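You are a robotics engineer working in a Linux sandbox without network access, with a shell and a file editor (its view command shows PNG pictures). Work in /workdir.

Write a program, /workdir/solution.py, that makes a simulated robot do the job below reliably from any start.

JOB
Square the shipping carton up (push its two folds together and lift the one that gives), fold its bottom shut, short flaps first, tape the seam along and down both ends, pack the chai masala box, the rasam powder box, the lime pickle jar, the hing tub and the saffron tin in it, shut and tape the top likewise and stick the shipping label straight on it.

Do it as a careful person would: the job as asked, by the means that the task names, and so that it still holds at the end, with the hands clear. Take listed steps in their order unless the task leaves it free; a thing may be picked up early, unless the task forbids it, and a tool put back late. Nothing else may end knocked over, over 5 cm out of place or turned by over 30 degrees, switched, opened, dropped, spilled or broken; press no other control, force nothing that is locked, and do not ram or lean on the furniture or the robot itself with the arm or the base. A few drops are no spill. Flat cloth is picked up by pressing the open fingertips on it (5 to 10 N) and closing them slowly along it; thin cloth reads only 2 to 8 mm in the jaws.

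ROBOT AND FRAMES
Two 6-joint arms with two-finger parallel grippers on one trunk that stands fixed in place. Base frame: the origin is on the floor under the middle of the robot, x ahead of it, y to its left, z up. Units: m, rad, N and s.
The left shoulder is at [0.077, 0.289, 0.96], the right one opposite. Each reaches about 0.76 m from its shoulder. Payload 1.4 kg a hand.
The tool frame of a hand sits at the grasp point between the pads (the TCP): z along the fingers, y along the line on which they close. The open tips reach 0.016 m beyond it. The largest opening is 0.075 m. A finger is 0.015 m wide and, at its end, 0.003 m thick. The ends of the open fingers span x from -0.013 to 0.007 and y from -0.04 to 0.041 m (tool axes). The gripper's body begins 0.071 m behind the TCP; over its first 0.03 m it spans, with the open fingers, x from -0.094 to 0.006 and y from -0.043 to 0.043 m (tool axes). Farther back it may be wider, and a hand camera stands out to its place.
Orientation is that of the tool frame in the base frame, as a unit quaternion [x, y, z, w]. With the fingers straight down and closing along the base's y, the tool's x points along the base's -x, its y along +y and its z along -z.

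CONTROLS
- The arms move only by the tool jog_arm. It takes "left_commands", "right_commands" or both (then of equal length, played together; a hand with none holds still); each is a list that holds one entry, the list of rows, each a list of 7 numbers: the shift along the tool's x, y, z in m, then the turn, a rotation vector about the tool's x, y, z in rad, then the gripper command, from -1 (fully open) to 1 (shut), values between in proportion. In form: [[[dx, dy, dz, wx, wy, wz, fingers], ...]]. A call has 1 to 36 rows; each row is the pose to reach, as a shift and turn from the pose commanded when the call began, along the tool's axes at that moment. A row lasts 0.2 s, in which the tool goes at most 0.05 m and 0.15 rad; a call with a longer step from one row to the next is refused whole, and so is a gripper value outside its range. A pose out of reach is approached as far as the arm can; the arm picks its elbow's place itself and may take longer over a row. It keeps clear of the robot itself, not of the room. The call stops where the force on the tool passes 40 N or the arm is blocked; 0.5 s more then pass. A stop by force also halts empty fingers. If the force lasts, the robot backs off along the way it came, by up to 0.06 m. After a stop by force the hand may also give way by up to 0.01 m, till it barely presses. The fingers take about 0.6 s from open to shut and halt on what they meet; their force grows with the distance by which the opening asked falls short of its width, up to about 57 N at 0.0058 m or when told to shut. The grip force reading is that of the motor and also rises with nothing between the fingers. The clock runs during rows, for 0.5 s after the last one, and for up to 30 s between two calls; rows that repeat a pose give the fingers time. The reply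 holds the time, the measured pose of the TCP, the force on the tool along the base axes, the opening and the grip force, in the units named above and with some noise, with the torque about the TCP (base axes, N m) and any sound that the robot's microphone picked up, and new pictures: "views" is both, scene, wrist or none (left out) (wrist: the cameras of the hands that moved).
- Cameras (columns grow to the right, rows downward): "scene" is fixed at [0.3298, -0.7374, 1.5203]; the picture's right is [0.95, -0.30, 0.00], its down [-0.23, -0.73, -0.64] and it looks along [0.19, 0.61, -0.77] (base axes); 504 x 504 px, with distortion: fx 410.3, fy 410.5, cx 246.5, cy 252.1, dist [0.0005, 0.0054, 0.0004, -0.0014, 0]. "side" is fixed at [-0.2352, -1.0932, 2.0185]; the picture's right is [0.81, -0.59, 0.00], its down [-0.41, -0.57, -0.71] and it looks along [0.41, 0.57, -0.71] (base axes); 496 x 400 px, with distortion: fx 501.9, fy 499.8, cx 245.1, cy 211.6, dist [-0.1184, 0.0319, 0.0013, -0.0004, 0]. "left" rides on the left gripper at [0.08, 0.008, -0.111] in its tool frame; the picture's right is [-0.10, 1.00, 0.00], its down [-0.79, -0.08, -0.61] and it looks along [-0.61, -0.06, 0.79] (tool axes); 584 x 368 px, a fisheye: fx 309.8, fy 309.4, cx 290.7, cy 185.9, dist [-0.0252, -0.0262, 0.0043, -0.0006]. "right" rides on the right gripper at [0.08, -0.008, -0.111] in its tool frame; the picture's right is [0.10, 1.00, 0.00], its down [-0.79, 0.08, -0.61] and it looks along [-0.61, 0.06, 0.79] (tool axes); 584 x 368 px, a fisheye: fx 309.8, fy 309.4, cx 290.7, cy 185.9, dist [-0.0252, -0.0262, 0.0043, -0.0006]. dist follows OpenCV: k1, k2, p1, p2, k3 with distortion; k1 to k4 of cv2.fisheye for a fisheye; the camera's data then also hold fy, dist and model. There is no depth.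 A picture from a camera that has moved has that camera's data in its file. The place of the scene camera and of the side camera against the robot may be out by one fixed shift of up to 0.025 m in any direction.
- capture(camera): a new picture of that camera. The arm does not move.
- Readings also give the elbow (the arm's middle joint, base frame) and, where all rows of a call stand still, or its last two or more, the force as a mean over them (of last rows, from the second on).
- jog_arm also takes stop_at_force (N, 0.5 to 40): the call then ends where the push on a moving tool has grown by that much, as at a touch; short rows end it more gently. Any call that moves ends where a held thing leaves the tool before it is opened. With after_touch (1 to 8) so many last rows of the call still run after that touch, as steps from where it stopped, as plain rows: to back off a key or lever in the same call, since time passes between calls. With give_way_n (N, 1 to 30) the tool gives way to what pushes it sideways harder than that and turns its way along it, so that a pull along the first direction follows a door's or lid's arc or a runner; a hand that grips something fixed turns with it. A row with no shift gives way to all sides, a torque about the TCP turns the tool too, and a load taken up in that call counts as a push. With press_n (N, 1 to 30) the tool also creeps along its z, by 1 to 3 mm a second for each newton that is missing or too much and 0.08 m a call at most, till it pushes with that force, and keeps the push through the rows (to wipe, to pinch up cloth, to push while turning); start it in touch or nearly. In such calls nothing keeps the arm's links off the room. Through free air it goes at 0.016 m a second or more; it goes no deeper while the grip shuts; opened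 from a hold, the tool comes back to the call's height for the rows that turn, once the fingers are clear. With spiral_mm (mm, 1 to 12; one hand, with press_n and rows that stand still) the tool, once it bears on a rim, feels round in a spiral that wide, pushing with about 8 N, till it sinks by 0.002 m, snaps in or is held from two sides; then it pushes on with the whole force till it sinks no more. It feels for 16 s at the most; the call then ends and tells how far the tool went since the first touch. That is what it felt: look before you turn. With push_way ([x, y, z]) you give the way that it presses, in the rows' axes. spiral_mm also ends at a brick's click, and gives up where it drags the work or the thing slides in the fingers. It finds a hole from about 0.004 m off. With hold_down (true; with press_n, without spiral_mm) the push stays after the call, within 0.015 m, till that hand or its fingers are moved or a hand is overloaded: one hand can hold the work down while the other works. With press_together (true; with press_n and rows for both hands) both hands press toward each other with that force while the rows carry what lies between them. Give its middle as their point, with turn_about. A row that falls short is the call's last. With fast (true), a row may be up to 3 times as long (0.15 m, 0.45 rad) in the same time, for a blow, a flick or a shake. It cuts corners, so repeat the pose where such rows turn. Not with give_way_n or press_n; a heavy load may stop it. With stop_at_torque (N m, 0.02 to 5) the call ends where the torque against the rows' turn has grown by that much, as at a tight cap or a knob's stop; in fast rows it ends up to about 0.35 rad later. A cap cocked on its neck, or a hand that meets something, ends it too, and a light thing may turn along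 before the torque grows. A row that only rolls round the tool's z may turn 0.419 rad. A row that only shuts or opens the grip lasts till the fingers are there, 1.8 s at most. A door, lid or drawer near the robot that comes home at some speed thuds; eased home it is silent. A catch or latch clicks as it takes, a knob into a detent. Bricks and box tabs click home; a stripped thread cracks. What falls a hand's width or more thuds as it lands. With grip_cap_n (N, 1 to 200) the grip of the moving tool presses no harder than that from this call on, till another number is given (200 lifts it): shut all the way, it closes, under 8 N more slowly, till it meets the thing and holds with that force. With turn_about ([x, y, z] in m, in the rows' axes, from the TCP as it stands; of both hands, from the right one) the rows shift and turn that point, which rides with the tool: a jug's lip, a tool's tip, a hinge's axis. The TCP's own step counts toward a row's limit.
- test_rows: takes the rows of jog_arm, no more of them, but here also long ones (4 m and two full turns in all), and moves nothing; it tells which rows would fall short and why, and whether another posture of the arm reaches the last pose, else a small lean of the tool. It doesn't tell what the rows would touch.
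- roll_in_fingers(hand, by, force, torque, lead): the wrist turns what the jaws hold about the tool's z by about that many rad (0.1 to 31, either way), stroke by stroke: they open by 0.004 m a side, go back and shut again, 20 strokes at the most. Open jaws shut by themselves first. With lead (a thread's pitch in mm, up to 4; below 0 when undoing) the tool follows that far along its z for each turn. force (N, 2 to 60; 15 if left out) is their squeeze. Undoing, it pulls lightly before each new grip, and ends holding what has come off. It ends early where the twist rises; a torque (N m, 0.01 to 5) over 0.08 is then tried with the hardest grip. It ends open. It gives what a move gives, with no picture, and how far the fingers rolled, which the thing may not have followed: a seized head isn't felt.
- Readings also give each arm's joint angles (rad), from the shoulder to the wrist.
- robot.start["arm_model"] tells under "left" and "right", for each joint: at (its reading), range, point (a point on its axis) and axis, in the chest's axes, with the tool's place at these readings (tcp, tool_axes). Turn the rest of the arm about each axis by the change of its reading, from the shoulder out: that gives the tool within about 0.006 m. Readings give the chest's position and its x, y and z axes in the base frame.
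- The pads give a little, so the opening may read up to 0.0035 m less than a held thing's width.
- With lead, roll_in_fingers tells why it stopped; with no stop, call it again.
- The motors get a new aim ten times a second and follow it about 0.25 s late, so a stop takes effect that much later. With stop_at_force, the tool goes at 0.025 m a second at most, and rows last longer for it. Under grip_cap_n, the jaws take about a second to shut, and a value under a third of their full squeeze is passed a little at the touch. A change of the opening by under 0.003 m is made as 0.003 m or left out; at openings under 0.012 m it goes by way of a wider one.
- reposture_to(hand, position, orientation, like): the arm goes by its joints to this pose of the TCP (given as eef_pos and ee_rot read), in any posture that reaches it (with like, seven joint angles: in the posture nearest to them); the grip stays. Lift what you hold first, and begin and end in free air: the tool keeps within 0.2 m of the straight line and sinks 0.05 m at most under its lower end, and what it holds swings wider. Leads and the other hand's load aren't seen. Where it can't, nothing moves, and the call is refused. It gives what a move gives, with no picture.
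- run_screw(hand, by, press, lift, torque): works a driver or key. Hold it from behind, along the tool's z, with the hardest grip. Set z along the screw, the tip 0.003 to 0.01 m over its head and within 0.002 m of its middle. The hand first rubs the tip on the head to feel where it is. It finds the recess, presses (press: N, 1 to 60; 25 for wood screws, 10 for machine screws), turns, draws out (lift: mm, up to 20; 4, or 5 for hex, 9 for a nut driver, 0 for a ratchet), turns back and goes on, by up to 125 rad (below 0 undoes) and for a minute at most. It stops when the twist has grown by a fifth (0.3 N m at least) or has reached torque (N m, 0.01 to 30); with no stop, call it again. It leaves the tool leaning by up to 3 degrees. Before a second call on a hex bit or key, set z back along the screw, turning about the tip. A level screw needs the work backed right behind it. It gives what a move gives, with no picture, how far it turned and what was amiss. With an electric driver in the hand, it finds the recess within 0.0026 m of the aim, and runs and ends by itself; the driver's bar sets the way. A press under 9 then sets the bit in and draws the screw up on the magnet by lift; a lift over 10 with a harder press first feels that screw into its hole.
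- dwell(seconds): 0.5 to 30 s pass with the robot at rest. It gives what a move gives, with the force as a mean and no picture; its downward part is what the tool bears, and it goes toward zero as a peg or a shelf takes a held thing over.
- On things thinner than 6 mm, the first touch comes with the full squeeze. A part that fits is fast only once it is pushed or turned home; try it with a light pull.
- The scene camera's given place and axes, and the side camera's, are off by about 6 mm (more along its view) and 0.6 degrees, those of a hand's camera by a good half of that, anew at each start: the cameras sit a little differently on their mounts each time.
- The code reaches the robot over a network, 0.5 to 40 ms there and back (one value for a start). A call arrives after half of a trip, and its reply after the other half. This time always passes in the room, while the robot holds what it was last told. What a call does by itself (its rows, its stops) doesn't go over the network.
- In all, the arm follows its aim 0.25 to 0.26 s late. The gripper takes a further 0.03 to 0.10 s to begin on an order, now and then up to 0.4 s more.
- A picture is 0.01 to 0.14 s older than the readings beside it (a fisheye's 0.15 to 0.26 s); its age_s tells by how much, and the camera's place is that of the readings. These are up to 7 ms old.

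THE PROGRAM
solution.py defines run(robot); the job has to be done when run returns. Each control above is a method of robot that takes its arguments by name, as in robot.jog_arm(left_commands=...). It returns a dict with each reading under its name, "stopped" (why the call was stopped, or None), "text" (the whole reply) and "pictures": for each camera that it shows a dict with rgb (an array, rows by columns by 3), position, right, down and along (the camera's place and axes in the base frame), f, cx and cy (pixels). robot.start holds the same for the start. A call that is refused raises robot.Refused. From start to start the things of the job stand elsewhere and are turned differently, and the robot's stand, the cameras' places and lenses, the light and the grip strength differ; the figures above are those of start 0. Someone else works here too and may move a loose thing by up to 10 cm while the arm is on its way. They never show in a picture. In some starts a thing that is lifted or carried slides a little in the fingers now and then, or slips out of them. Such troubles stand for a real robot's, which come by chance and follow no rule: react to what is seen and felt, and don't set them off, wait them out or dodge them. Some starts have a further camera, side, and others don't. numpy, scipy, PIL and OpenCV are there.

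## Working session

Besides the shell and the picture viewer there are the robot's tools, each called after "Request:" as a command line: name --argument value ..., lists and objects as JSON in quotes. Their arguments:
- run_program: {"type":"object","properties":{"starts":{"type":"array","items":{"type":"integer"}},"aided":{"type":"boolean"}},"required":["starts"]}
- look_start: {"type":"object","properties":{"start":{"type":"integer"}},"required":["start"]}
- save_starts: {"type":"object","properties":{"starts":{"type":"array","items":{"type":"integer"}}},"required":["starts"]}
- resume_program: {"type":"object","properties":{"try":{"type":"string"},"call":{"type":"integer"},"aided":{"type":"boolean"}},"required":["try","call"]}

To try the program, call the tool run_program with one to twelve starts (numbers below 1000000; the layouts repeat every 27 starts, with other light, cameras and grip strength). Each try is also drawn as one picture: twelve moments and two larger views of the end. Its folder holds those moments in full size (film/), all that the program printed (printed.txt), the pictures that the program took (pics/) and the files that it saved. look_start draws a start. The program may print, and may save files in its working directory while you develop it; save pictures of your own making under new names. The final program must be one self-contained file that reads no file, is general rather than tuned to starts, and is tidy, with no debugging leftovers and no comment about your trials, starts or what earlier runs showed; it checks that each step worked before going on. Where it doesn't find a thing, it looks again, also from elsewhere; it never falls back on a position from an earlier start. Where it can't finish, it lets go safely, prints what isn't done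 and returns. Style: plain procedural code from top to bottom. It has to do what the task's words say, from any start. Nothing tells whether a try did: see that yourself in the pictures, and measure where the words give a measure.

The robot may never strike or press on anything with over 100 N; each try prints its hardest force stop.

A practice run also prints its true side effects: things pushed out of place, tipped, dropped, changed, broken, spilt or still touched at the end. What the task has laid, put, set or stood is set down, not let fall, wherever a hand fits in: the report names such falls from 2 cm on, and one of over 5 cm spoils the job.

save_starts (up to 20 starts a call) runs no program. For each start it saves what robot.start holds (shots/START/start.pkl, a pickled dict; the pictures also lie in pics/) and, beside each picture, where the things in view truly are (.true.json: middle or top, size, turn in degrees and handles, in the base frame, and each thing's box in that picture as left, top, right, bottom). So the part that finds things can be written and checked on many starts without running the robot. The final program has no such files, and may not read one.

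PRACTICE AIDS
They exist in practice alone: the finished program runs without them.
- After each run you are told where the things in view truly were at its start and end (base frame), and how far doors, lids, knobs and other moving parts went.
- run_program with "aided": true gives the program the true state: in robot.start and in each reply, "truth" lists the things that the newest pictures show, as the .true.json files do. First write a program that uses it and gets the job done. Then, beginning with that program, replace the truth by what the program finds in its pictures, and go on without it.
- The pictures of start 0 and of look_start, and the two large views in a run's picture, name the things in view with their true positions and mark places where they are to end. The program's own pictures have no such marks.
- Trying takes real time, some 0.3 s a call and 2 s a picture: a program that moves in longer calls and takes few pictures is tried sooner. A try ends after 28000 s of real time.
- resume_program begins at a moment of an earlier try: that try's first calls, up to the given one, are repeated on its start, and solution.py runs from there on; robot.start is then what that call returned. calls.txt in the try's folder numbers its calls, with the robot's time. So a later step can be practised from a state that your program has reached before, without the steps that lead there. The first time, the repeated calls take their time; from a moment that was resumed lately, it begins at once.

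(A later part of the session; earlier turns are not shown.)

```bash
cd /workdir; cat src/vision.py src/carton.py src/geo.py
```

```text
from space import *
from scipy.ndimage import map_coordinates
from scipy.optimize import least_squares

LONG, WIDE, FLAP, CARD = 0.24, 0.17, 0.085, 0.004


def snap(name):
    """A new picture, with the balls of the white arm links and of what the right hand holds, which hide things."""
    G.r = {**G.r, **G.robot.capture(camera=name)}
    arms = {h: np.column_stack(whole(h, joints(h))) for h in HANDS}
    return dict(view(name), arms=np.vstack([arms['left'][-9:], arms['right'][-9:], arms['right'][-12 - len(G.held['right']):-12]]))


def unhidden(cam):
    """One where a picture is not covered by the arms, else zero."""
    mask = np.ones(cam['rgb'].shape[:2], np.float32)
    for ball in cam.get('arms', ()):
        ray = ball[:3] - cam['p']
        if ray @ cam['R'][:, 2] > ball[3] + 0.03:
            rim = drum(0, 0, ball[3] * 1.1, 0, 0) @ frame(ray, cam['R'][:, 1]).T
            cv2.fillConvexPoly(mask, cv2.convexHull(np.clip(project(cam, ball[:3] + rim), -3e3, 3e3).astype(np.int32)), 0)
    return mask


def cuboid(x0, x1, y0, y1, z0, z1):
    return np.array([(x, y, z) for x in (x0, x1) for y in (y0, y1) for z in (z0, z1)])


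def drum(x, y, r, z0, z1):
    return np.array([(x + r * math.cos(a), y + r * math.sin(a), z) for a in np.arange(16) * math.pi / 8 for z in (z0, z1)])


def learn_cast(cam):
    """The camera's colour cast, taken from the grey table top."""
    P = np.array([[x, y, TABLE] for x in np.arange(0.34, 0.8, 0.01) for y in np.arange(-0.7, 0.36, 0.01)])
    px = project(cam, P)
    im = cv2.GaussianBlur(cam['rgb'].astype(np.float32), (0, 0), 1.5)
    px = px[in_view(cam, px, 5)].astype(int)
    c = np.log(im[px[:, 1], px[:, 0]] + 4)
    d = np.stack([c[:, 0] - c[:, 1], c[:, 2] - c[:, 1]], 1)[(c[:, 1] > math.log(80)) & (c[:, 1] < math.log(195))]
    d = d[(d[:, 0] - d[:, 1] < 0.33) & (np.abs(d) < 0.25).all(1)]
    m = np.median(d, 0)
    m = np.median(d[np.abs(d - m).max(1) < 0.05], 0)
    G.cast[cam['name']] = np.exp(-V(m[0], 0, m[1])).astype(np.float32)


def in_view(cam, px, border):
    H, W = cam['rgb'].shape[:2]
    return (px[..., 0] > border) & (px[..., 0] < W - 1 - border) & (px[..., 1] > border) & (px[..., 1] < H - 1 - border)


def brown(cam):
    """Adds white-balanced colour maps to a view; returns red minus blue, which is about zero on the table."""
    if 'brown' not in cam:
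        im = cv2.GaussianBlur(cam['rgb'].astype(np.float32), (0, 0), 0.7) * G.cast[cam['name']]
        lg = np.log(im + 4)
        cam.update(im=im, brown=im[..., 0] - im[..., 2], rb=lg[..., 0] - lg[..., 2], rg=lg[..., 0] - lg[..., 1])
    return cam['brown']


def is_card(rb, rg):
    return (rb > 0.32) & (rb < 0.9) & (rg > 0.09) & (rg < 0.36) & (rg < 0.62 * rb)


def sample(img, px):
    return map_coordinates(img, [px[..., 1], px[..., 0]], order=1, mode='nearest')


def flat_edges(m=(0.136, 0.132, 0.003, 0.003)):
    """Outline of the flat carton's upper face: points, edge directions, outward directions (x to the top, y to the left fold)."""
    lo, sh, g1, g2 = m
    def z(y):
        return 0.0139 - max(0.0, y - 0.035) * 0.035
    segs = []
    for s in (-1, 1):
        segs += [((s * lo, -0.205 + g1), (s * lo, 0.035 - g1), s * X), ((s * sh, 0.035 + g2), (s * sh, 0.205 - g2), s * X),
                 ((s * 0.053, -0.205 + g1), (s * lo, -0.205 + g1), -Y), ((s * 0.05, 0.205 - g2), (s * sh, 0.205 - g2), Y)]
    segs += [((-0.049, -0.205), (0.049, -0.205), -Y), ((-0.045, 0.205), (0.045, 0.205), Y)]
    P, D, N = [], [], []
    for (a, b, n), k in zip(segs, [14, 10, 6, 6] * 2 + [6, 6]):
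        a, b = V(*a, z(a[1])), V(*b, z(b[1]))
        for t in (np.arange(k) + 0.5) / k:
            P.append(a + (b - a) * t)
            D.append(unit(b - a))
            N.append(n)
    return np.array(P), np.array(D), np.array(N)


def find_edges(cam, P, D, N, reach):
    """Searches across each projected edge for the step from card to something else."""
    f = brown(cam)
    px = project(cam, P)
    t = project(cam, P + D * 0.002) - px
    n = np.stack([t[:, 1], -t[:, 0]], 1) / (np.linalg.norm(t, axis=1, keepdims=True) + 1e-9)
    n *= np.sign(((project(cam, P + N * 0.002) - px) * n).sum(1) + 1e-12)[:, None]
    s = np.arange(-reach - 4, reach + 4.01, 0.5)
    Q = px[:, None] + n[:, None] * s[None, :, None]
    v = sample(f, Q)
    g = v[:, :-4] - v[:, 4:]
    k = np.arange(8, len(s) - 8)
    inner, outer = Q[:, k - 6], Q[:, k + 8]
    rb, rg = sample(cam['rb'], inner), sample(cam['rg'], inner)
    card = is_card(rb, rg)
    score = g[:, k - 2] * card * (1 - 0.4 * np.abs(s[k]) / (reach + 1))
    best = score.argmax(1)
    i, j = np.arange(len(P)), k[best] - 2
    a, b, c = g[i, j - 1], g[i, j], g[i, j + 1]
    off = s[k[best]] + 0.25 * np.clip((a - c) / np.minimum(a - 2 * b + c, -1e-6), -2, 2)
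    hit = px + n * off[:, None]
    inside = sample(f, hit - n * 3)
    far = sample(cam['im'][..., 1], hit + n * 7)
    ok = (score[i, best] > 0.2 * inside) & (inside > 18) & (far > 0.42 * sample(cam['im'][..., 1], hit - n * 3))
    ok &= in_view(cam, hit, 4) & (((P - cam['p']) @ cam['R'][:, 2]) > 0.02)
    return ok, hit, n


def ground(x0, x1, y0, y1, z, cell):
    xs, ys = np.arange(x0, x1, cell), np.arange(y0, y1, cell)
    return np.stack([*np.meshgrid(xs, ys, indexing='ij'), np.full((len(xs), len(ys)), z)], -1)


def find_flat(cams):
    """Place (x, y, turn) of the flat carton from whole pictures, or None."""
    P = ground(0.1, 0.95, -0.7, 0.3, TABLE + 0.012, 0.005)
    vote = np.zeros(P.shape[:2], np.float32)
    for cam in cams:
        brown(cam)
        px = project(cam, P)
        rb, rg, g = sample(cam['rb'], px), sample(cam['rg'], px), sample(cam['im'][..., 1], px)
        vote += in_view(cam, px, 2) * (g > 60) * (is_card(rb, rg) * 1.0 - (np.abs(rb) < 0.15) * (g < 200))
    k = np.arange(-56, 57) * 0.005
    a, b = np.meshgrid(k, k, indexing='ij')
    best = (0, None)
    for t in np.radians(np.arange(-90, 90, 2)):
        u, v = np.abs(a * math.cos(t) + b * math.sin(t)), np.abs(b * math.cos(t) - a * math.sin(t))
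        inner, outer = (u < 0.134) & (v < 0.204), (u < 0.164) & (v < 0.234)
        score = cv2.filter2D(vote, -1, (inner * 2.0 - outer).astype(np.float32) / outer.sum(), borderType=cv2.BORDER_CONSTANT)
        i = np.unravel_index(score.argmax(), score.shape)
        if score[i] > best[0]:
            best = (score[i], V(*P[i][:2], t))
    return best[1] if best[0] > 0.35 * len(cams) else None


def slot_side(cam):
    """Positive if a sighting of the flat carton has the dark slots between the flaps on the side where the model has them."""
    def dark(y):
        P = np.array([[[s * u, y + d, 0.012] for d in np.arange(-0.01, 0.0101, 0.001)] for s in (-1, 1) for u in np.linspace(0.062, 0.122, 7)])
        px = project(dict(cam, p=cam['seen'][0], R=cam['seen'][1]), P)
        g, ok = sample(cam['im'][..., 1], px), is_card(sample(cam['rb'], px), sample(cam['rg'], px)) & in_view(cam, px, 2)
        return ((1 - g.min(1) / np.median(g, 1)) * (ok[:, 0] & ok[:, -1])).sum()
    return dark(0.035) - dark(-0.035)


def nudged(cam, x):
    return dict(cam, p=cam['p'] + x[:3], R=turned(x[3:6]) @ cam['R'])


def sight_flat(cam, flat, reaches=(36, 28, 18, 10, 5, 3)):
    """The camera's place in the flat carton's frame, with the root of its information matrix, or None."""
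    brown(cam)
    P, D, N = flat_edges()
    A = rot(Z, flat[2])
    cam, x = dict(cam, p=A.T @ (cam['p'] - V(*flat[:2], TABLE)), R=A.T @ cam['R']), np.zeros(6)
    for reach in reaches:
        ok, hit, n = find_edges(nudged(cam, x), P, D, N, reach)
        if ok.sum() < 25:
            return None
        fit = least_squares(lambda x: np.r_[((project(nudged(cam, x), P[ok]) - hit[ok]) * n[ok]).sum(1), x * reach / V(.2, .2, .2, 1, 1, 1)],
                            x, loss='cauchy', f_scale=max(0.4, reach / 8), max_nfev=12)
        x = fit.x
    good = np.abs(fit.fun[:-6]) < 1.0
    if good.sum() < 40 or good.mean() < 0.75:
        return None
    cam = nudged(cam, x)
    keep = np.nonzero(ok)[0][good]
    J = np.stack([((project(nudged(cam, e * 1e-5), P[keep]) - project(cam, P[keep])) * n[keep]).sum(1) / 1e-5 for e in np.eye(6)], 1)
    cov = np.linalg.inv(J.T @ J + np.eye(6)) * 1.5 ** 2 + np.diag(V(.0008, .0008, .0008, .002, .002, .002) ** 2)
    return cam['p'], cam['R'], np.linalg.cholesky(np.linalg.inv(cov)).T


def finger_tip(cams):
    """Picture place of the shut fingertips; only the gripper is dark in all of a hand's pictures."""
    g = np.percentile([c['rgb'][110:200, 250:335].astype(np.float32).mean(2) for c in cams], 70, axis=0)
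    g = cv2.resize(g, None, fx=4, fy=4, interpolation=cv2.INTER_LINEAR)
    body = g < (np.median(g[300:, 140:200]) + np.median(g[:60])) / 2
    n, lab = cv2.connectedComponents(body.astype(np.uint8))
    body = lab == np.bincount(lab[-1][lab[-1] > 0]).argmax()
    top = int(np.argmax(body.sum(1) >= 16))
    return V(250 + (np.nonzero(body[top + 6:top + 18])[1].mean() + 0.5) / 4 - 0.5, 110 + top / 4 - 0.5)


def adjust(shots, tips, flat):
    """Fits both arms' unknowns and the carton's place to the hand cameras' sightings of the flat carton."""
    def misfit(x):
        A, c = rot(Z, x[46]), V(x[44], x[45], TABLE)
        out = []
        for i, h in enumerate(HANDS):
            arm = x[22 * i:22 * i + 22]
            sag_of = np.r_[0, arm[6:10], 0]
            for s in shots:
                if s['name'] == h and s['seen']:
                    p, R = eye(h, *place_of(h, s['q'] + arm[:6] + sag_of * s['weight'] - BACKLASH * s['way'], arm), arm)
                    out.append(s['seen'][2] @ np.r_[A.T @ (p - c) - s['seen'][0], cv2.Rodrigues(A.T @ R @ s['seen'][1].T)[0].ravel()])
            p, R = eye(h, np.zeros(3), np.eye(3), arm)
            out.append((project(dict(tips[h][0], p=p, R=R), V(0.0055, 0, 0.016)) - tips[h][1]) / 1.0)
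            out.append((arm - ARM_MEAN) / ARM_SPREAD)
            out.append((place_of(h, usual[h] + arm[:6] + sag_of * load[h], arm)[0] - fk(h, usual[h])[0]) / 0.005)
        return np.concatenate(out)
    usual = {h: ik(h, root(h) * V(1, 0.5, 0) + V(0.36, 0, 0.85), lean(0, 15))[0] for h in HANDS}
    load = {h: weight(h, usual[h]) for h in HANDS}
    for s in shots:
        s['weight'] = weight(s['name'], s['q'])
    fit = least_squares(misfit, np.r_[G.arm['left'], G.arm['right'], flat], loss='soft_l1', f_scale=2.0, x_scale=np.r_[ARM_SPREAD, ARM_SPREAD, .01, .01, .02], max_nfev=10)
    G.arm = {'left': fit.x[:22], 'right': fit.x[22:44]}
    for s in shots:
        s['p'], s['R'] = eye(s['name'], *place_of(s['name'], s['q'] + unseen(s['name'], s['q'], s['way'], G.arm[s['name']])))
    return fit.x[44:], math.sqrt((fit.fun ** 2).mean())
from things import *

RIM = 0.051
SIDES = ('left', 'right', 'far', 'near')
CARDBOARD = 'card tape / table paper'
LOOKOUT = {'left': (V(0.28, 0.13, 1.04), lean(-72, 38, -70)), 'right': (V(0.22, -0.34, 1.02), lean(0, 45, -35))}


def sides(c, psi, skew=0.0):
    """For each side of a carton whose rim has its middle at c: the middle of its hinge, its outward direction and its length."""
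    square, leaning = rot(Z, psi), rot(Z, psi + skew)
    return {'left': (c + square @ Y * LONG / 2 - Z * CARD, leaning @ Y, WIDE), 'right': (c - square @ Y * LONG / 2 - Z * CARD, -leaning @ Y, WIDE),
            'far': (c + leaning @ X * WIDE / 2, square @ X, LONG), 'near': (c - leaning @ X * WIDE / 2, -square @ X, LONG)}


def panels(c, psi, skew, flaps, legs):
    """Walls and upper flaps as (middle of one edge, its direction, way to the opposite edge, length); legs: the lower flaps are straight."""
    out = {}
    for name, (hinge, n, length) in sides(c, psi, skew).items():
        a, along = deg(flaps[name]), np.cross(Z, n)
        out['wall ' + name] = (hinge, along, -Z * (2 * (hinge[2] - c[2] + RIM) + (FLAP if legs else 0.002)), length)
        out['flap ' + name] = (hinge, along, (Z * math.cos(a) - n * math.sin(a)) * FLAP, length - 0.006)
    return out


def sheets(parts):
    """The panels, with their thickness, cut into lumps that are small enough to stay convex in a fisheye's picture."""
    out = []
    for mid, along, way, length in parts.values():
        A = np.array([along * length, way, unit(np.cross(along, way)) * CARD])
        out += [mid + cuboid(a, a + 0.5, 0, 1, -0.5, 0.5) @ A for a in (-0.5, 0)]
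    return out


def set_box(**news):
    """Notes what is known of the standing carton (c, psi, skew, legs, angles of the upper flaps), also as obstacles."""
    box = G.box
    for key, value in news.items():
        (box.flaps if key in SIDES else vars(box))[key] = value
    box.c = V(*box.c[:2], TABLE + (2 * RIM + FLAP if box.legs else 2 * RIM + 0.002))
    G.blocks.pop('carton', None)
    for name, (mid, along, way, length) in panels(box.c, box.psi, box.skew, box.flaps, box.legs).items():
        G.blocks[name] = (mid + way / 2, frame(way, x=along), V(length, CARD, np.linalg.norm(way)) / 2)
    return box.c, box.psi


def look(*hands):
    """New pictures from the fixed cameras, and from these hands once they are at their lookouts."""
    away = {h: LOOKOUT[h] for h in hands if np.abs(reach(h, *LOOKOUT[h]) - G.q[h]).max() > 0.02 or G.grip[h] > -1}
    if away:
        travel(away, grip=-1.0, hold=2)
    G.cams = [snap(name) for name in (*hands, *G.watchers)]
    if hands: log('   lookout', *((lag(h) * 1000).round() for h in hands)) if max(np.linalg.norm(lag(h)) for h in hands) > 0.007 else 0  # dev
    return G.cams


def fit_box(cams, legs, free, guess=None, loose=1.0):
    """Fits the standing carton's place, and its skew and flaps if named in free. Returns the news, the fit's purity and its score."""
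    box = G.box
    rim = TABLE + (2 * RIM + FLAP if legs else 2 * RIM + 0.002)

    def news(x):
        return {'skew': box.skew, **box.flaps, 'c': V(x[0], x[1], rim), 'psi': x[2], 'legs': legs, **dict(zip(free, x[3:]))}

    def shape(x):
        n = news(x)
        return {CARDBOARD: sheets(panels(n['c'], n['psi'], n['skew'], n, legs))}
    x = [*(guess or (*box.c[:2], box.psi)), *(box.skew if k == 'skew' else box.flaps[k] for k in free)]
    x, pure, _ = match(cams, shape, x, [0.012 * loose, 0.012 * loose, 0.08 * loose, *(0.08 if k == 'skew' else 12 for k in free)], 0.04 * loose)
    return news(x), pure, covered(cams, shape(x))


def covered(cams, parts):
    """The share of the cardboard in and just round an outline that lies inside it."""
    inside = near = 0.0
    for w in windows(cams, parts, 0.03):
        for crop, mask in outlines(w, parts):
            reach = int(0.025 * w[2] * w[0]['f'][0] / np.linalg.norm(parts[CARDBOARD][0][0] - w[0]['p'])) | 1
            card = np.maximum(crop, 0) / w[2] ** 2
            inside, near = inside + card[mask > 0].sum(), near + card[cv2.dilate(mask, np.ones((2 * reach + 1,) * 2)) > 0].sum()
    return inside / (near + 1)


def see_box(*hands, free=(), close=()):
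    """Measures the standing carton, also with hands that stay close to it; returns the middle of its rim and its turn."""
    cams = look(*hands) + [snap(h) for h in close]
    best = fit_box(cams, G.box.legs, free)
    if min(best[1:]) < 0.94:
        tries = [fit_box(cams, G.box.legs, free, (*(G.box.c[:2] + d), G.box.psi), 3.0) for d in ((0, 0), (0.06, 0), (-0.06, 0), (0, 0.06), (0, -0.06))]
        best = max([best] + tries, key=lambda e: e[1] + e[2])
    G.box.sure = min(best[1:])
    set_box(**best[0])
    G.spy.box(cams, best, free)  # dev
    return G.box.c, G.box.psi


def tape_seen(way):
    """What the last look showed at some distances along the seam from its middle and on down the end walls: tape (1), bare card (-1) or neither."""
    A, u = rot(Z, G.box.psi), np.clip(way, -0.122, 0.122)
    P = G.box.c + np.stack(np.broadcast_arrays(V(-0.045, -0.012, 0.012, 0.045)[:, None], u, 0.002 - np.abs(way - u)), -1) @ A.T
    out = np.where((way == u)[:, None], Z, np.sign(u)[:, None] * (A @ Y))
    tape, bare = np.zeros((2, len(way)), bool)
    for cam in G.cams:
        brown(cam)
        px, to = project(cam, P), cam['p'] - P[1]
        rb, rg = sample(cam['rb'], px), sample(cam['rg'], px)
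        card = is_card(rb, rg) & in_view(cam, px, 2) & (sample(unhidden(cam), px) > 0.9)
        shown = card[0] & card[3] & ((to * out).sum(1) > 0.2 * np.linalg.norm(to, axis=1))
        more = rb[1:3].max(0) - np.maximum(rb[0], rb[3])
        tape, bare = tape | (shown & (more > 0.13)), bare | (shown & card[1] & card[2])
    return np.where(tape, 1, -1 * bare)


def lying_frame(x):
    """Middle and axes of the opened carton as it lies on a long wall, bottom flaps toward the robot; x = (x, y, turn, skew)."""
    return V(x[0], x[1], TABLE + WIDE / 2 * math.cos(x[3]) + CARD / 2), rot(Z, x[2]) @ rot(Y, -math.pi / 2)


def lying_shape(x):
    mid, A = lying_frame(x)
    return {CARDBOARD: [mid + lump @ A.T for lump in sheets(panels(Z * RIM, 0, x[3], dict.fromkeys(SIDES, 0), True))]}


def see_lying(guess):
    """Place (x, y, turn, skew) of the lying carton and how well that fits."""
    cams = look(*HANDS)
    fits = [match(cams, lying_shape, (*guess[:3], deg(skew)), (0.015, 0.015, 0.08, 0.15), 0.07) for skew in (-18, -45, -75)]
    x, pure, cover = max(((x, pure, covered(cams, lying_shape(x))) for x, pure, _ in fits), key=lambda e: e[1] + e[2])
    G.spy.lying(cams, x, pure, cover)  # dev
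    return x, min(pure, cover)


def see_flat(guess):
    """Place (x, y, turn) of the flat carton, looked for near a guess and then everywhere."""
    cams = look(*HANDS)

    def shape(x):
        return {CARDBOARD: [placed(x, cuboid(a * 0.135, (a + 1) * 0.135, b * 0.1025, (b + 1) * 0.1025, 0.002, 0.012)) for a in (-1, 0) for b in (-2, -1, 0, 1)]}
    x, pure, _ = match(cams, shape, guess, (0.015, 0.015, 0.08), 0.07)
    if min(pure, covered(cams, shape(x))) < 0.94:
        anew = find_flat(cams)
        if anew is None:
            raise Trouble('the flat carton is not to be seen')
        anew[2] += math.pi * round((guess[2] - anew[2]) / math.pi)
        x, pure, _ = match(cams, shape, anew, (0.01, 0.01, 0.05), 0.05)
    G.spy.flat(cams, x, pure, covered(cams, shape(x)))  # dev
    G.blocks['carton'] = block((*x[:2], TABLE + 0.007), x[2], (0.272, 0.41, 0.014))
    return x
import math
import numpy as np
import cv2
from scipy.spatial.transform import Rotation as Rot

np.set_printoptions(precision=4, suppress=True, linewidth=160)
X, Y, Z = np.eye(3)
deg = math.radians


def V(*a):
    return np.array(a, float)


def unit(v):
    v = np.asarray(v, float)
    return v / np.linalg.norm(v)


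def turned(v):
    return cv2.Rodrigues(np.asarray(v, float))[0]


def rot(axis, angle):
    return turned(unit(axis) * angle)


def rotvec(R):
    return Rot.from_matrix(R).as_rotvec()


def frame(z, y=None, x=None):
    z = unit(z)
    if y is None:
        y = np.cross(z, x)
    y = unit(y - z * (z @ y))
    return np.column_stack([np.cross(y, z), y, z])


DOWN = frame(-Z, Y)
LIM = np.array([[-2.583, 3.019], [-1.535, 2.059], [0.035, 3.054], [-1.535, 1.535], [0.035, 3.106], [-2.059, 2.059]])


def ik(hand, p, R):
    s = 1.0 if hand == 'right' else -1.0
    w = p + R @ V(-0.044, 0, -0.1663) - V(0.06, -0.3 * s, 0.96)
    a = math.atan2(w[1], w[0])
    L = rot(Z, -a) @ R
    yaw = math.asin(max(-1, min(1, L[1, 2])))
    pitch = math.atan2(-L[2, 2], L[0, 2])
    if pitch < -math.pi / 2:
        pitch += 2 * math.pi
    M = (rot(Y, pitch) @ rot(Z, yaw)).T @ L
    roll = math.atan2(M[2, 1], M[1, 1])
    r = math.hypot(w[0], w[1]) - 0.02 - 0.074 * math.cos(pitch)
    h = w[2] + 0.074 * math.sin(pitch)
    l1, l2, d = 0.264, 0.25224, math.hypot(r, h)
    c = (d * d - l1 * l1 - l2 * l2) / (2 * l1 * l2)
    e = math.acos(max(-1, min(1, c)))
    q2 = math.atan2(r, h) - math.atan2(l2 * math.sin(e), l1 + l2 * math.cos(e))
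    q3 = e + 0.24017
    q4 = pitch - q2 - (q3 - math.pi / 2)
    q = V(s * a, q2, q3, q4, math.pi / 2 - s * yaw, s * roll)
    margin = min((q - LIM[:, 0]).min(), (LIM[:, 1] - q).min(), e if c < 1 else (l1 + l2 - d) * 10)
    return q, margin


def fk(hand, q, jac=False):
    s = 1.0 if hand == 'right' else -1.0
    p, R = V(0.06, -0.3 * s, 0.96), np.eye(3)
    pts, axes = [], []
    for off, ax, a in ((V(0, 0, 0), s * Z, q[0]), (V(0.02, 0, 0), Y, q[1]), (V(0, 0, 0.264), Y, q[2] - math.pi / 2),
                       (V(0.245, 0, 0.06), Y, q[3]), (V(0.074, 0, 0), -s * Z, q[4] - math.pi / 2), (V(0, 0, 0), s * X, q[5])):
        p = p + R @ off
        pts.append(p)
        axes.append(R @ ax)
        R = R @ rot(ax, a)
    p, R = p + R @ V(0.1663, 0, -0.044), R @ np.column_stack([-Z, Y, X])
    if jac:
        return p, R, np.hstack([np.cross(axes, p - np.array(pts)), axes]).T, pts
    return p, R




def cam_of(pic):
    """Camera record: place, axes (columns right, down, along) and lens."""
    A = np.column_stack([pic['right'], pic['down'], pic['along']]).astype(float)
    u, _, vt = np.linalg.svd(A)
    return dict(p=np.array(pic['position'], float), R=u @ vt, f=V(pic['f'], pic.get('fy', pic['f'])), c=V(pic['cx'], pic['cy']),
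                k=np.array(pic.get('dist', [0] * 5), float), fish=pic.get('model') == 'fisheye', rgb=pic.get('rgb'))


def project(cam, P):
    Q = (np.asarray(P, float) - cam['p']) @ cam['R']
    k = cam['k']
    if cam['fish']:
        r = np.hypot(Q[..., 0], Q[..., 1]) + 1e-12
        t = np.arctan2(r, Q[..., 2])
        u = np.minimum(t, 1.45) ** 2
        xy = Q[..., :2] * (t * (1 + u * (k[0] + u * (k[1] + u * (k[2] + u * k[3])))) / r)[..., None]
    else:
        w = np.maximum(Q[..., 2], 1e-3)
        x, y = Q[..., 0] / w, Q[..., 1] / w
        u = np.minimum(x * x + y * y, 1.5)
        g = 1 + u * (k[0] + u * (k[1] + u * k[4]))
        xy = np.stack([x * g + 2 * k[2] * x * y + k[3] * (u + 2 * x * x), y * g + k[2] * (u + 2 * y * y) + 2 * k[3] * x * y], -1)
    return xy * cam['f'] + cam['c']


def rays(cam, px):
    xy = (np.asarray(px, float) - cam['c']) / cam['f']
    k = cam['k']
    if cam['fish']:
        r = np.hypot(xy[..., 0], xy[..., 1]) + 1e-12
        t = r.copy()
        for _ in range(8):
            u = np.minimum(t, 1.45) ** 2
            t = r / (1 + u * (k[0] + u * (k[1] + u * (k[2] + u * k[3]))))
        d = np.concatenate([xy * (np.sin(t) / r)[..., None], np.cos(t)[..., None]], -1)
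    else:
        x, y = xy[..., 0], xy[..., 1]
        for _ in range(8):
            u = x * x + y * y
            g = 1 + u * (k[0] + u * (k[1] + u * k[4]))
            x, y = (xy[..., 0] - 2 * k[2] * x * y - k[3] * (u + 2 * x * x)) / g, (xy[..., 1] - k[2] * (u + 2 * y * y) - 2 * k[3] * x * y) / g
        d = np.stack([x, y, np.ones_like(x)], -1)
        d /= np.linalg.norm(d, axis=-1, keepdims=True)
    return d @ cam['R'].T


def on_plane(cam, px, z):
    d = rays(cam, px)
    return cam['p'] + d * ((z - cam['p'][2]) / d[..., 2])[..., None]
```

```bash
cd /workdir; cat src/erect.py; cat src/harness.py
```

```text
from handling import *

# How far the fingertips reach past an edge on which the hand's body rests.
REST = 0.084


def edge_pose(h, x, half, off, inward, along, gap=0.0, up=0.0, squeeze=0.0):
    """Shut fingertips on the table with their flat side against the left or right edge of the flat carton at x."""
    A, s = rot(Z, x[2]), SIDE[h]
    up += math.sin(deg(along)) * (0.005 if along > 0 else -0.011)
    R = A @ rot(Y, -deg(along)) @ lean(-90 * s, inward, -90 * s)
    return (*tip(placed(x, V(off, s * (half + 0.003 + gap), up)), R), 1.0, -s * squeeze * A @ Y)


def drag_plan(x, goal):
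    """A way to slide the flat carton toward a goal between two fingertips: by its folds, or by its ends while it lies crosswise.

    Returns the poses as a function of the share of the way, and where the carton then lies."""
    quarter = math.copysign(math.pi / 2, x[2]) if abs(x[2]) > deg(55) else 0.0
    half, start, end = 0.134 if quarter else 0.205, V(x[0], x[1], x[2] - quarter), V(*goal, -quarter / 2)
    leans = [V(inward, along) for inward in (12, 2, 22, -10) for along in (10, 20, 0, 30, -10, 40, -20, -30)]

    def ease(h, k, off, angles):
        return merit(h, [edge_pose(h, start + (end - start) * k, half, off, *angles, gap) for gap in (0, 0.02)], ('table', 'carton'), GOODS, 0.0)
    best = (-1, None, None)
    for off in (0, -0.05, 0.05, -0.1, 0.1):
        ends = {h: [max(leans, key=lambda a: ease(h, k, off, a)) for k in (0, 1)] for h in HANDS}
        worst = min(ease(h, k, off, a + (b - a) * k) for h, (a, b) in ends.items() for k in (0, 0.25, 0.5, 0.75, 1))
        if worst > best[0] + 0.003:
            best = (worst, off, ends)
    worst, off, ends = best
    log('   drag', x.round(3), round(worst, 3), off, ends)  # dev

    def poses(k, **kw):
        return {h: edge_pose(h, start + (end - start) * k, half, off, *(a + (b - a) * k), **kw) for h, (a, b) in ends.items()}
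    return poses, end + V(0, 0, quarter)


def flat_outline(x):
    return placed(x, [(a, b, 0.02) for a in np.linspace(-0.136, 0.136, 9) for b in np.linspace(-0.205, 0.205, 13)])


def room_for(poses, points):
    """Balls that cover the left arm in some poses, and some points."""
    return np.vstack([np.column_stack([points, np.full(len(points), 0.015)])] + [np.column_stack(balls('left', reach('left', *e[:2]), 0.0)) for e in poses])


def clear_away(zone):
    """Sets aside the goods that are in or near some balls, or in those that were cleared before."""
    G.needed = np.vstack([G.needed, zone])
    for _ in range(8):
        near = [name for name in GOODS if in_the_way(G.at[name], GOODS[name][2], 0.008)]
        if not near:
            return
        log('   in the way', near)  # dev
        if not any(park(name) for name in near + sorted(GOODS.keys() - near, key=lambda name: G.at[name][1])):
            break
    raise Trouble('the goods could not be cleared away')


def make_good(poses):
    """Two hands that slide a thing between them fall short of their poses; aims farther till they are there."""
    more = dict.fromkeys(HANDS, 0.0)
    across = unit(poses['left'][0] - poses['right'][0])
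    for _ in range(3):
        short = {h: (poses[h][0] + poses[h][1] @ G.point[h] - fingertip(h)) * (1, 1, 0) for h in HANDS}
        apart = across * (across @ (short['left'] - short['right'])) / 2
        short = {h: short[h] - SIDE[h] * apart for h in HANDS}
        log('   short of', *((short[h] * 1000).round() for h in HANDS))  # dev
        if max(map(np.linalg.norm, short.values())) < 0.006:
            return
        more = {h: np.clip(more[h] + short[h], -0.03, 0.03) for h in HANDS}
        together([{h: (poses[h][0] + more[h], *poses[h][1:]) for h in HANDS}] * 2, step=0.008)


def align(x):
    """Slides the flat carton to where it is opened; returns its place."""
    for attempt in range(6):
        recheck(GOODS)
        x[2] = (x[2] + math.pi) % (2 * math.pi) - math.pi
        if np.abs(x[:2] - G.bench).max() < 0.015 + 0.003 * attempt and abs(x[2]) < deg(4 + attempt):
            return x
        poses, end = drag_plan(x, G.bench)
        clear_away(room_for([poses(k, gap=gap)['left'] for k, gap in ((0, 0.02), (0, 0), (0.5, 0), (1, 0))], np.vstack([flat_outline(x + (end - x) * k) for k in (0.25, 0.5, 1)])))
        travel(poses(0, gap=0.02, up=0.03), grip=1.0)
        up = 0.003 - 0.001 * attempt
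        together([poses(0, gap=0.014, up=0.012)], step=0.012)
        together([poses(0, gap=0.012, up=up)], step=0.003)
        settle(*HANDS)
        together([poses(0, up=up, squeeze=squeeze) for squeeze in (0, 2, 4)], step=0.006)
        together([poses(k, up=up, squeeze=4) for k in (0.5, 1, 1)], step=0.012, turn=0.06)
        make_good(poses(1, up=up, squeeze=4))
        together([poses(1, up=up), poses(1, gap=0.012, up=0.005), poses(1, gap=0.015, up=0.04)], step=0.012)
        G.blocks['carton'] = block((*end[:2], TABLE + 0.007), end[2], (0.272, 0.41, 0.014))
        x = see_flat(end)
    raise Trouble('the flat carton could not be slid into place')


def fold_poses(x, along):
    """Poses of both hands on the folds of the carton at x as a function of the walls' angle.

    The right fingertips reach past their fold; at REST the hand's body bears on the top."""
    A = rot(Z, x[2])

    def poses(angle, squeeze=0.0, down=0.0, press=0.0, past=0.003, gap=0.0, up=0.0):
        left, right = V(0, 0.205, 0.004), V(0, 0.205 - LONG - WIDE * math.cos(deg(angle)), 0.004 + WIDE * math.sin(deg(angle)))
        push, share = A @ unit(right - left) * squeeze, np.interp(angle, (55, 90), (0, 1))
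        tilt = max(8, angle - 100)
        L, R = A @ rot(Y, -deg(along + (30 - along) * share)) @ lean(-90, 15 + 18 * share, -90), A @ rot(Y, -deg(5)) @ lean(90, -tilt, 90)
        past = min(past, REST - 0.021 * math.tan(deg(tilt)))
        return {'left': (*tip(placed(x, left + V(0, 0.003 + gap, up - 0.004)), L), 1.0, push - Z * down),
                'right': (placed(x, right + V(0, -gap, up)) - R @ V(0, 0.002 + min(past / 4, 0.02), 0.016 - past), R, 1.0, -push - Z * press)}
    return poses


def opening(x):
    """The left hand's lean along the fold that suits it best for opening the carton at x, and the room that the opening needs."""
    def some(along):
        return [fold_poses(x, along)(angle, gap=0.015)['left'] for angle in (0, 70, 90)]
    along = max((12, 18, 24, 30, 36), key=lambda along: merit('left', some(along)[:1], ('table', 'carton'), GOODS, 0.0))
    leaning = placed(x, [(a, 0.2 + up, up) for a in np.linspace(-0.136, 0.136, 9) for up in (0.03, 0.06, 0.09)])
    return along, room_for(some(along), np.vstack([flat_outline(x), leaning]))


def crack(poses, force):
    """Pushes the two folds together and lifts the right one; returns whether it gave."""
    travel(poses(0, gap=0.015, up=0.04), grip=1.0)
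    together([poses(0, gap=0.012, up=0.008)], step=0.012)
    settle(*HANDS)
    together([poses(0, gap=0.01)], step=0.002)
    together([poses(0, 0, 3, gap=0.008)] + [poses(0, squeeze, 5) for squeeze in (0, 3, 5, 8, 8)], step=0.005)
    steps = [poses(0, squeeze, 6) for squeeze in (8, *np.linspace(10, force, 8), *np.linspace(force, 14, 4))]
    for s in steps:
        s['right'] = (s['right'][0] + Z * 0.034, *s['right'][1:3], s['right'][3] - Z)
    together(steps, step=0.006)
    apart = np.linalg.norm(fingertip('left') - fingertip('right'))
    log('   crack', force, round(apart, 3), *((fingertip(h)[2] - TABLE).round(3) for h in HANDS))  # dev
    return apart > 0.37 and fingertip('right')[2] > TABLE + 0.02


def bend_open(x, along):
    """Raises the walls; then the right hand alone bends them well past square, since they spring back."""
    poses = fold_poses(x, along)
    together([poses(*e) for e in ((20, 12, 5), (30, 11, 5), (45, 9, 4, 0, 0.006), (60, 6, 4, 0, 0.01))], step=0.012)
    x = x + np.clip(lag('left')[1], -0.02, 0.02) * Y
    poses = fold_poses(x, along)
    together([poses(*e) for e in ((75, 4, 4, 0, 0.014), (90, 3, 3, 0, 0.018), (94, 3, 3, 0, 0.02))], step=0.012)
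    log('   94', *((lag(h) * 1000).round() for h in HANDS))  # dev
    together([poses(97, 2, 2, 2, REST)] + [poses(99, 2, 2, 7, REST)] * 3, step=0.012)
    log('   99', *((lag(h) * 1000).round() for h in HANDS))  # dev
    go({'left': [poses(99)['left'], poses(99, gap=0.008, up=0.04)['left']]}, step=0.015)
    note_lying(V(*placed(x, V(0, 0.095, 0))[:2], x[2], 0))
    travel({'left': LOOKOUT['left']}, grip=-1.0)
    go({'right': [poses(angle, 1, 0, press, REST)['right'] for angle, press in ((110, 6), (120, 5), (130, 5), (137, 6), (137, 8), (137, 8))]}, step=0.012)
    log('   138', (lag('right') * 1000).round())  # dev
    go({'right': [poses(angle, 0, 0, press, REST)['right'] for angle, press in ((130, 3), (115, 2), (100, 1), (85, 0))]}, step=0.015)
    go({'right': [poses(85, past=REST, gap=0.03, up=0.02)['right'], poses(85, gap=0.06, up=0.02)['right']]}, step=0.02)


def note_lying(x):
    G.lying = x
    G.blocks['carton'] = block((*x[:2], TABLE + WIDE / 2 * math.cos(x[3])), x[2], (0.272, LONG - WIDE * math.sin(x[3]), WIDE * math.cos(x[3]) + 0.004))


def square_up():
    """Opens the flat carton to a tube that lies on a long wall."""
    x = see_flat(G.flat)
    for attempt in range(4):
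        x = align(x)
        along, zone = opening(x)
        clear_away(zone)
        poses = fold_poses(x, along)
        if crack(poses, 29 + 2 * attempt):
            bend_open(x, along)
        else:
            together([poses(0, gap=0.01, up=0.03), poses(0, gap=0.015, up=0.06)])
        guess = V(*placed(x, V(0, 0.075, 0))[:2], x[2], deg(-12))
        note_lying(guess)
        seen, sure = see_lying(guess)
        note_lying(seen)
        if sure > 0.9 and seen[3] > deg(-35):
            return
        x = see_flat(x)
    raise Trouble('the carton would not open')


def pinched(h):
    """Whether a hand's shut fingers hold card or paper."""
    return G.r[h + '_width'] > 0.0012 or G.r[h + '_grasp_force'] > 1.12 * G.empty[h]


def raise_poses(x, goal):
    """The right hand's poses for standing the lying carton on its top flaps: it takes the upper bottom flap and draws the far edge toward a goal."""
    pivot, high = placed(x, V(0.133, WIDE / 2 * math.sin(x[3]), 0.005)), WIDE * math.cos(x[3]) - 0.002

    def at(k, tilt, wrist, bend=None, lower=0.0, off=0.0, grip=1.0):
        A = rot(Z, x[2] * (1 - k))
        hinge = pivot + (goal - pivot) * k + A @ rot(Y, deg(tilt)) @ V(-0.183, 0, high) - Z * lower
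        B, F = A @ rot(Y, deg(90 - wrist)), A @ rot(Y, deg(90 - wrist if bend is None else bend))
        return tip(hinge - F @ X * FLAP + (B @ V(0.028, 0, off) if grip > 0.65 else (B + F) @ X * 0.014), B @ rot(Z, deg(-10)) @ lean(0, 90, -90), grip)
    p, R, _ = at(0, 0, 55, 0, 0, 0.012)
    reach = [(p - rot(Z, x[2]) @ X * 0.06, R, -1.0), (p, R, -1.0)]
    pinch = [(*at(0, 0, 55, 21, 0, 0.01)[:2], 0.2), at(0, 0, 55, grip=0.7)] + [at(0, 0, 55)] * 3
    drag = [at(k, tilt, 55 - 10 * k, None, 0.004 * k) for k, tilt in ((0.1, 4), (0.3, 12), (0.5, 21), (0.75, 32), (1, 42))]
    over = [at(1, tilt, 45 - 17 * (tilt - 42) / 48, tilt + 2, 0.008, 0, grip) for tilt, grip in ((48, 0.6), (55, 0.4), (62, 0.2), (70, 0), (80, -0.2), (88, -0.4))]
    p, R, _ = over[-1]
    return reach, pinch, drag, over + [(p + V(-0.01, 0, 0.025), R, -0.8), (p + V(-0.03, 0, 0.05), R, -0.8)]


def stand_up():
    """Stands the lying carton up, bottom flaps on top."""
    for _ in range(3):
        goal = V(max(0.335, G.table[0] + 0.012), G.work[1] - 0.055, TABLE)
        reach, pinch, drag, over = raise_poses(G.lying, goal)
        travel({'right': reach[0]}, grip=-1.0)
        go({'right': reach[1:]}, step=0.02)
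        go({'right': pinch}, step=0.008)
        log('   pinch', G.r['right_width'], G.r['right_grasp_force'])  # dev
        if pinched('right'):
            go({'right': drag}, step=0.015)
            go({'right': over}, step=0.012)
            set_box(c=V(goal[0] + 0.135, goal[1] + 0.03), psi=0.0, skew=deg(-20), legs=True, left=0, right=0, far=-5, near=0)
            see_box(*HANDS, free=('skew',))
            if G.box.sure > 0.9:
                return
            for name in panels(G.box.c, 0, 0, G.box.flaps, True):
                del G.blocks[name]
        else:
            go({'right': reach[::-1]}, step=0.02)
        x, sure = see_lying(G.lying)
        note_lying(x)
        if sure < 0.85:
            break
    raise Trouble('the carton could not be stood up')
import pickle, glob, time, os, traceback
def wrap(a,per=360): return (a+per/2)%per-per/2
class Spy:
    """Development harness: wraps the robot, logs to log.txt, keeps the truth apart from the program."""
    def __init__(s,robot,n=0):
        s.robot,s.n,s.T,s.seen,s.t,s.watch,s.fr,s.last=robot,n,{},{},0,False,None,''; s.loud=s.pics=False; s.Refused=robot.Refused; s.f=open('log.txt','a'); s.start=s.take(robot.start); s.k=n
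    def take(s,r):
        r=dict(r); t=r.pop('truth',None) or []
        for x in (t.get('things',t) if isinstance(t,dict) else t): s.T[x['name']]=x; s.seen[x['name']]=s.n
        s.t=r.get('t',s.t); return r
    def say(s,*a):
        s.f.write(f'[{s.n} {s.t:.0f}s] '+' '.join(f'{x:.4g}' if isinstance(x,float) else str(x) for x in a)+'\n'); s.f.flush()
    def __getattr__(s,name):
        fn=getattr(s.robot,name)
        def call(**kw):
            if s.pics and name=='jog_arm' and 'views' not in kw: kw['views']='scene'
            r=fn(**kw); s.n+=1
            r=s.take(r)
            known=('stops so far','t:','left_','right_','chest','left joints','right joints')
            extra=[l for l in r['text'].split('\n') if l.strip() and not l.startswith(known)] if name!='capture' else []
            if extra or r.get('stopped'): s.say('   >>',' | '.join(extra)[:130],*((r['left_force'],r['right_force']) if r.get('stopped') else ()))
            if s.watch and name=='jog_arm':
                st=s.state()
                if st!=s.last or s.loud: s.say('     ~',st,*((r['left_force'],r['right_force']) if s.loud else ()))
                s.last=st
            return r
        return call
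    def fresh(s,n,age=6): return s.T.get(n) if s.n-s.seen.get(n,-99)<=age else None
    def state(s,age=0):
        C='shipping carton'; out=[f"{n[16:].replace(' flap','').replace(' bottom','B').replace(' top','T').replace(' wall','W')}={t['now']:.0f}" for n,t in sorted(s.T.items()) if 'now' in t and s.fresh(n,age) and ('wall' in n and 'left' in n and abs(t['now']-90)>2.5 or 'flap' in n and abs(t['now'])>2.5 and abs(t['now']-90)>.6)]
        t=s.fresh(C,age)
        return ' '.join(out)+(f" {t['centre']} yaw {t['yaw']:.0f}"+(f" tilt {t['tilt']}" if t['tilt']!=90 else '') if t else '')
    def true_flat(s):
        b,l=s.T['shipping carton back wall'],s.T['shipping carton left wall']
        u=unit((V(*l['centre'])-V(*b['centre']))*V(1,1,0)); c=V(*b['centre'])+u*0.085
        return V(c[0],c[1],math.atan2(u[1],u[0])-math.pi/2)
    def framed(s,flat):
        try: s.fr=(s.true_flat(),V(*flat)); s.say('frame off',((s.fr[1]-s.fr[0])[:2]*1e3).round(),round(wrap(math.degrees(s.fr[1][2]-s.fr[0][2])),1))
        except KeyError: s.fr=(np.zeros(3),np.zeros(3))
    def to(s,p,yaw=0):
        tf,fl=s.fr; d=deg(wrap(math.degrees(fl[2]-tf[2])))
        return V(*(fl[:2]+(rot(Z,d)@V(p[0]-tf[0],p[1]-tf[1],0))[:2]),p[2] if len(p)>2 else 0),yaw+math.degrees(d)
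    def thing(s,name):
        t=s.fresh({'gun':'red tape gun','label':'shipping label'}.get(name,name),12)
        if not t: return
        p,y=s.to(t['centre'],t['yaw']); x=G.at[name]
        s.say('     err',name,((x[:2]-p[:2])*1e3).round(),'' if name in GOODS and GOODS[name][3] else round(wrap(math.degrees(x[2])-y-(90 if name=='label' else 0),360 if name in('gun','label') else 180)),'tilt',t['tilt'])
    def keep(s,kind,cams,**d):
        pickle.dump(dict(d,cams=[slim(c) for c in cams],cast=G.cast,level=G.level,T={k:v for k,v in s.T.items() if s.fresh(k)},fr=s.fr),open(f'd_{kind}_{s.n:03d}.pkl','wb'))
    def true_box(s):
        w={k:s.fresh('shipping carton'+k) for k in (' left wall',' right wall','',' back wall')}; P={k:s.to(t['centre'])[0] for k,t in w.items() if t}
        c=(P[' left wall']+P[' right wall'])/2 if ' left wall' in P and ' right wall' in P else (P['']+P[' back wall'])/2 if '' in P and ' back wall' in P else None
        t=w[''] or w[' back wall']
        return c,(wrap(s.to(t['centre'],t['yaw'])[1]+90,180) if t else None)
    def box(s,cams,best,free):
        n=best[0]; c,psi=s.true_box() if s.T else (None,None)
        s.say('   box',n['c'][:2].round(3),round(math.degrees(n['psi'])),*(f"{k}={math.degrees(n[k]) if k=='skew' else n[k]:.0f}" for k in free),f'{best[1]:.2f}/{best[2]:.2f}',
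              'err',c is not None and ((n['c']-c)[:2]*1e3).round(),psi is not None and round(math.degrees(n['psi'])-psi),'|',s.state(6).split(' [')[0])
        s.keep('box',cams,best=best,free=free)
    def lying(s,cams,x,pure,cover):
        c,_=s.true_box() if s.T else (None,None)
        s.say('   lying',x[:2].round(3),np.degrees(x[2:]).round(),f'{pure:.2f}/{cover:.2f}','err',c is not None and ((x[:2]-c[:2])*1e3).round(),'|',s.state(6)); s.keep('lying',cams,x=x)
    def flat(s,cams,x,pure,cover):
        try: t=s.true_flat(); p,y=s.to(t,math.degrees(t[2])); e=(((x-p)[:2]*1e3).round(),round(wrap(math.degrees(x[2])-y)))
        except KeyError: e=''
        s.say('   flat',x[:2].round(3),round(math.degrees(x[2])),f'{pure:.2f}/{cover:.2f}','err',*e)
    def label(s):
        t=s.fresh('shipping label'); c,psi=s.true_box() if s.T else (None,None)
        if t and c is not None:
            p,y=s.to(t['centre'],t['yaw']); s.say('     label vuz',((p-c)@rot(Z,deg(psi))*1e3).round(),'turn',round(wrap(y-psi,90),1),'tilt',t['tilt'])
    def gun(s,tag):
        if not s.T: return
        if not s.fresh('red tape gun',0): snap('scene')
        t=s.fresh('red tape gun',0)
        if not t: return
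        p,R=pose('right'); Rg=R@G.grasp[1].T; o=p-Rg@G.grasp[0]; A=rot(Z,G.box.psi)
        s.say('     gun',tag,'true-model vuz',(A.T@(s.to(t['centre'])[0]-o)*1e3).round(),'tilt',t['tilt'],round(math.degrees(math.acos(Rg[2,2]))),'roller',(A.T@(fingertip('right')-G.box.c)*1e3).round())
def slim(cam): return {k:v for k,v in cam.items() if k in('p','R','f','c','k','fish','rgb','name','arms')}
def ckpt(name):
    d={k:v for k,v in G.__dict__.items() if k not in('robot','say','spy')}; d['_spy']={k:getattr(G.spy,k) for k in ('n','T','seen','fr')}
    pickle.dump(d,open(f'ck_{name}.pkl','wb')); log('== ckpt',name,'call',G.spy.n,time.strftime('%H:%M:%S'),f'cpu {time.process_time():.0f}')
def devrun(robot,last=99,src=None,first=0,watch=(),pics=(),loud=False,ck=None,exp=None):
    spy=Spy(robot); spy.loud=loud
    if src:
        d=pickle.load(open(glob.glob(f'/workdir/runs/{src}/ck_{ck or first}.pkl')[0],'rb')); spy.__dict__.update(d.pop('_spy')); G.__dict__.update(d); G.robot=spy
    else: begin(spy)
    G.say,G.spy=spy.say,spy
    try:
        if exp: spy.watch=bool(watch); exp()
        for i,(name,step) in enumerate(STEPS):
            if first<=i<=last:
                log('==',i,name); spy.watch=i in watch; spy.pics=i in pics; step(); ckpt(i+1)
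    except Trouble as e: log('TROUBLE',e)
    except Exception: log('CRASH',traceback.format_exc())
def state(tag,box=None):
    box=box or (G.box.c,G.box.psi); A=rot(Z,box[1]); c,psi=G.spy.true_box()
    log('  ',tag,*(f"{h[0]} at {((fingertip(h)-box[0])@A*1e3).round()} F {(V(*G.r[h+'_force'])@A).round()}" for h in HANDS),'box',c is not None and ((c-box[0])@A*1e3)[:2].round(),psi is not None and round(psi-math.degrees(box[1]),1),G.spy.T['shipping carton']['tilt'])
```

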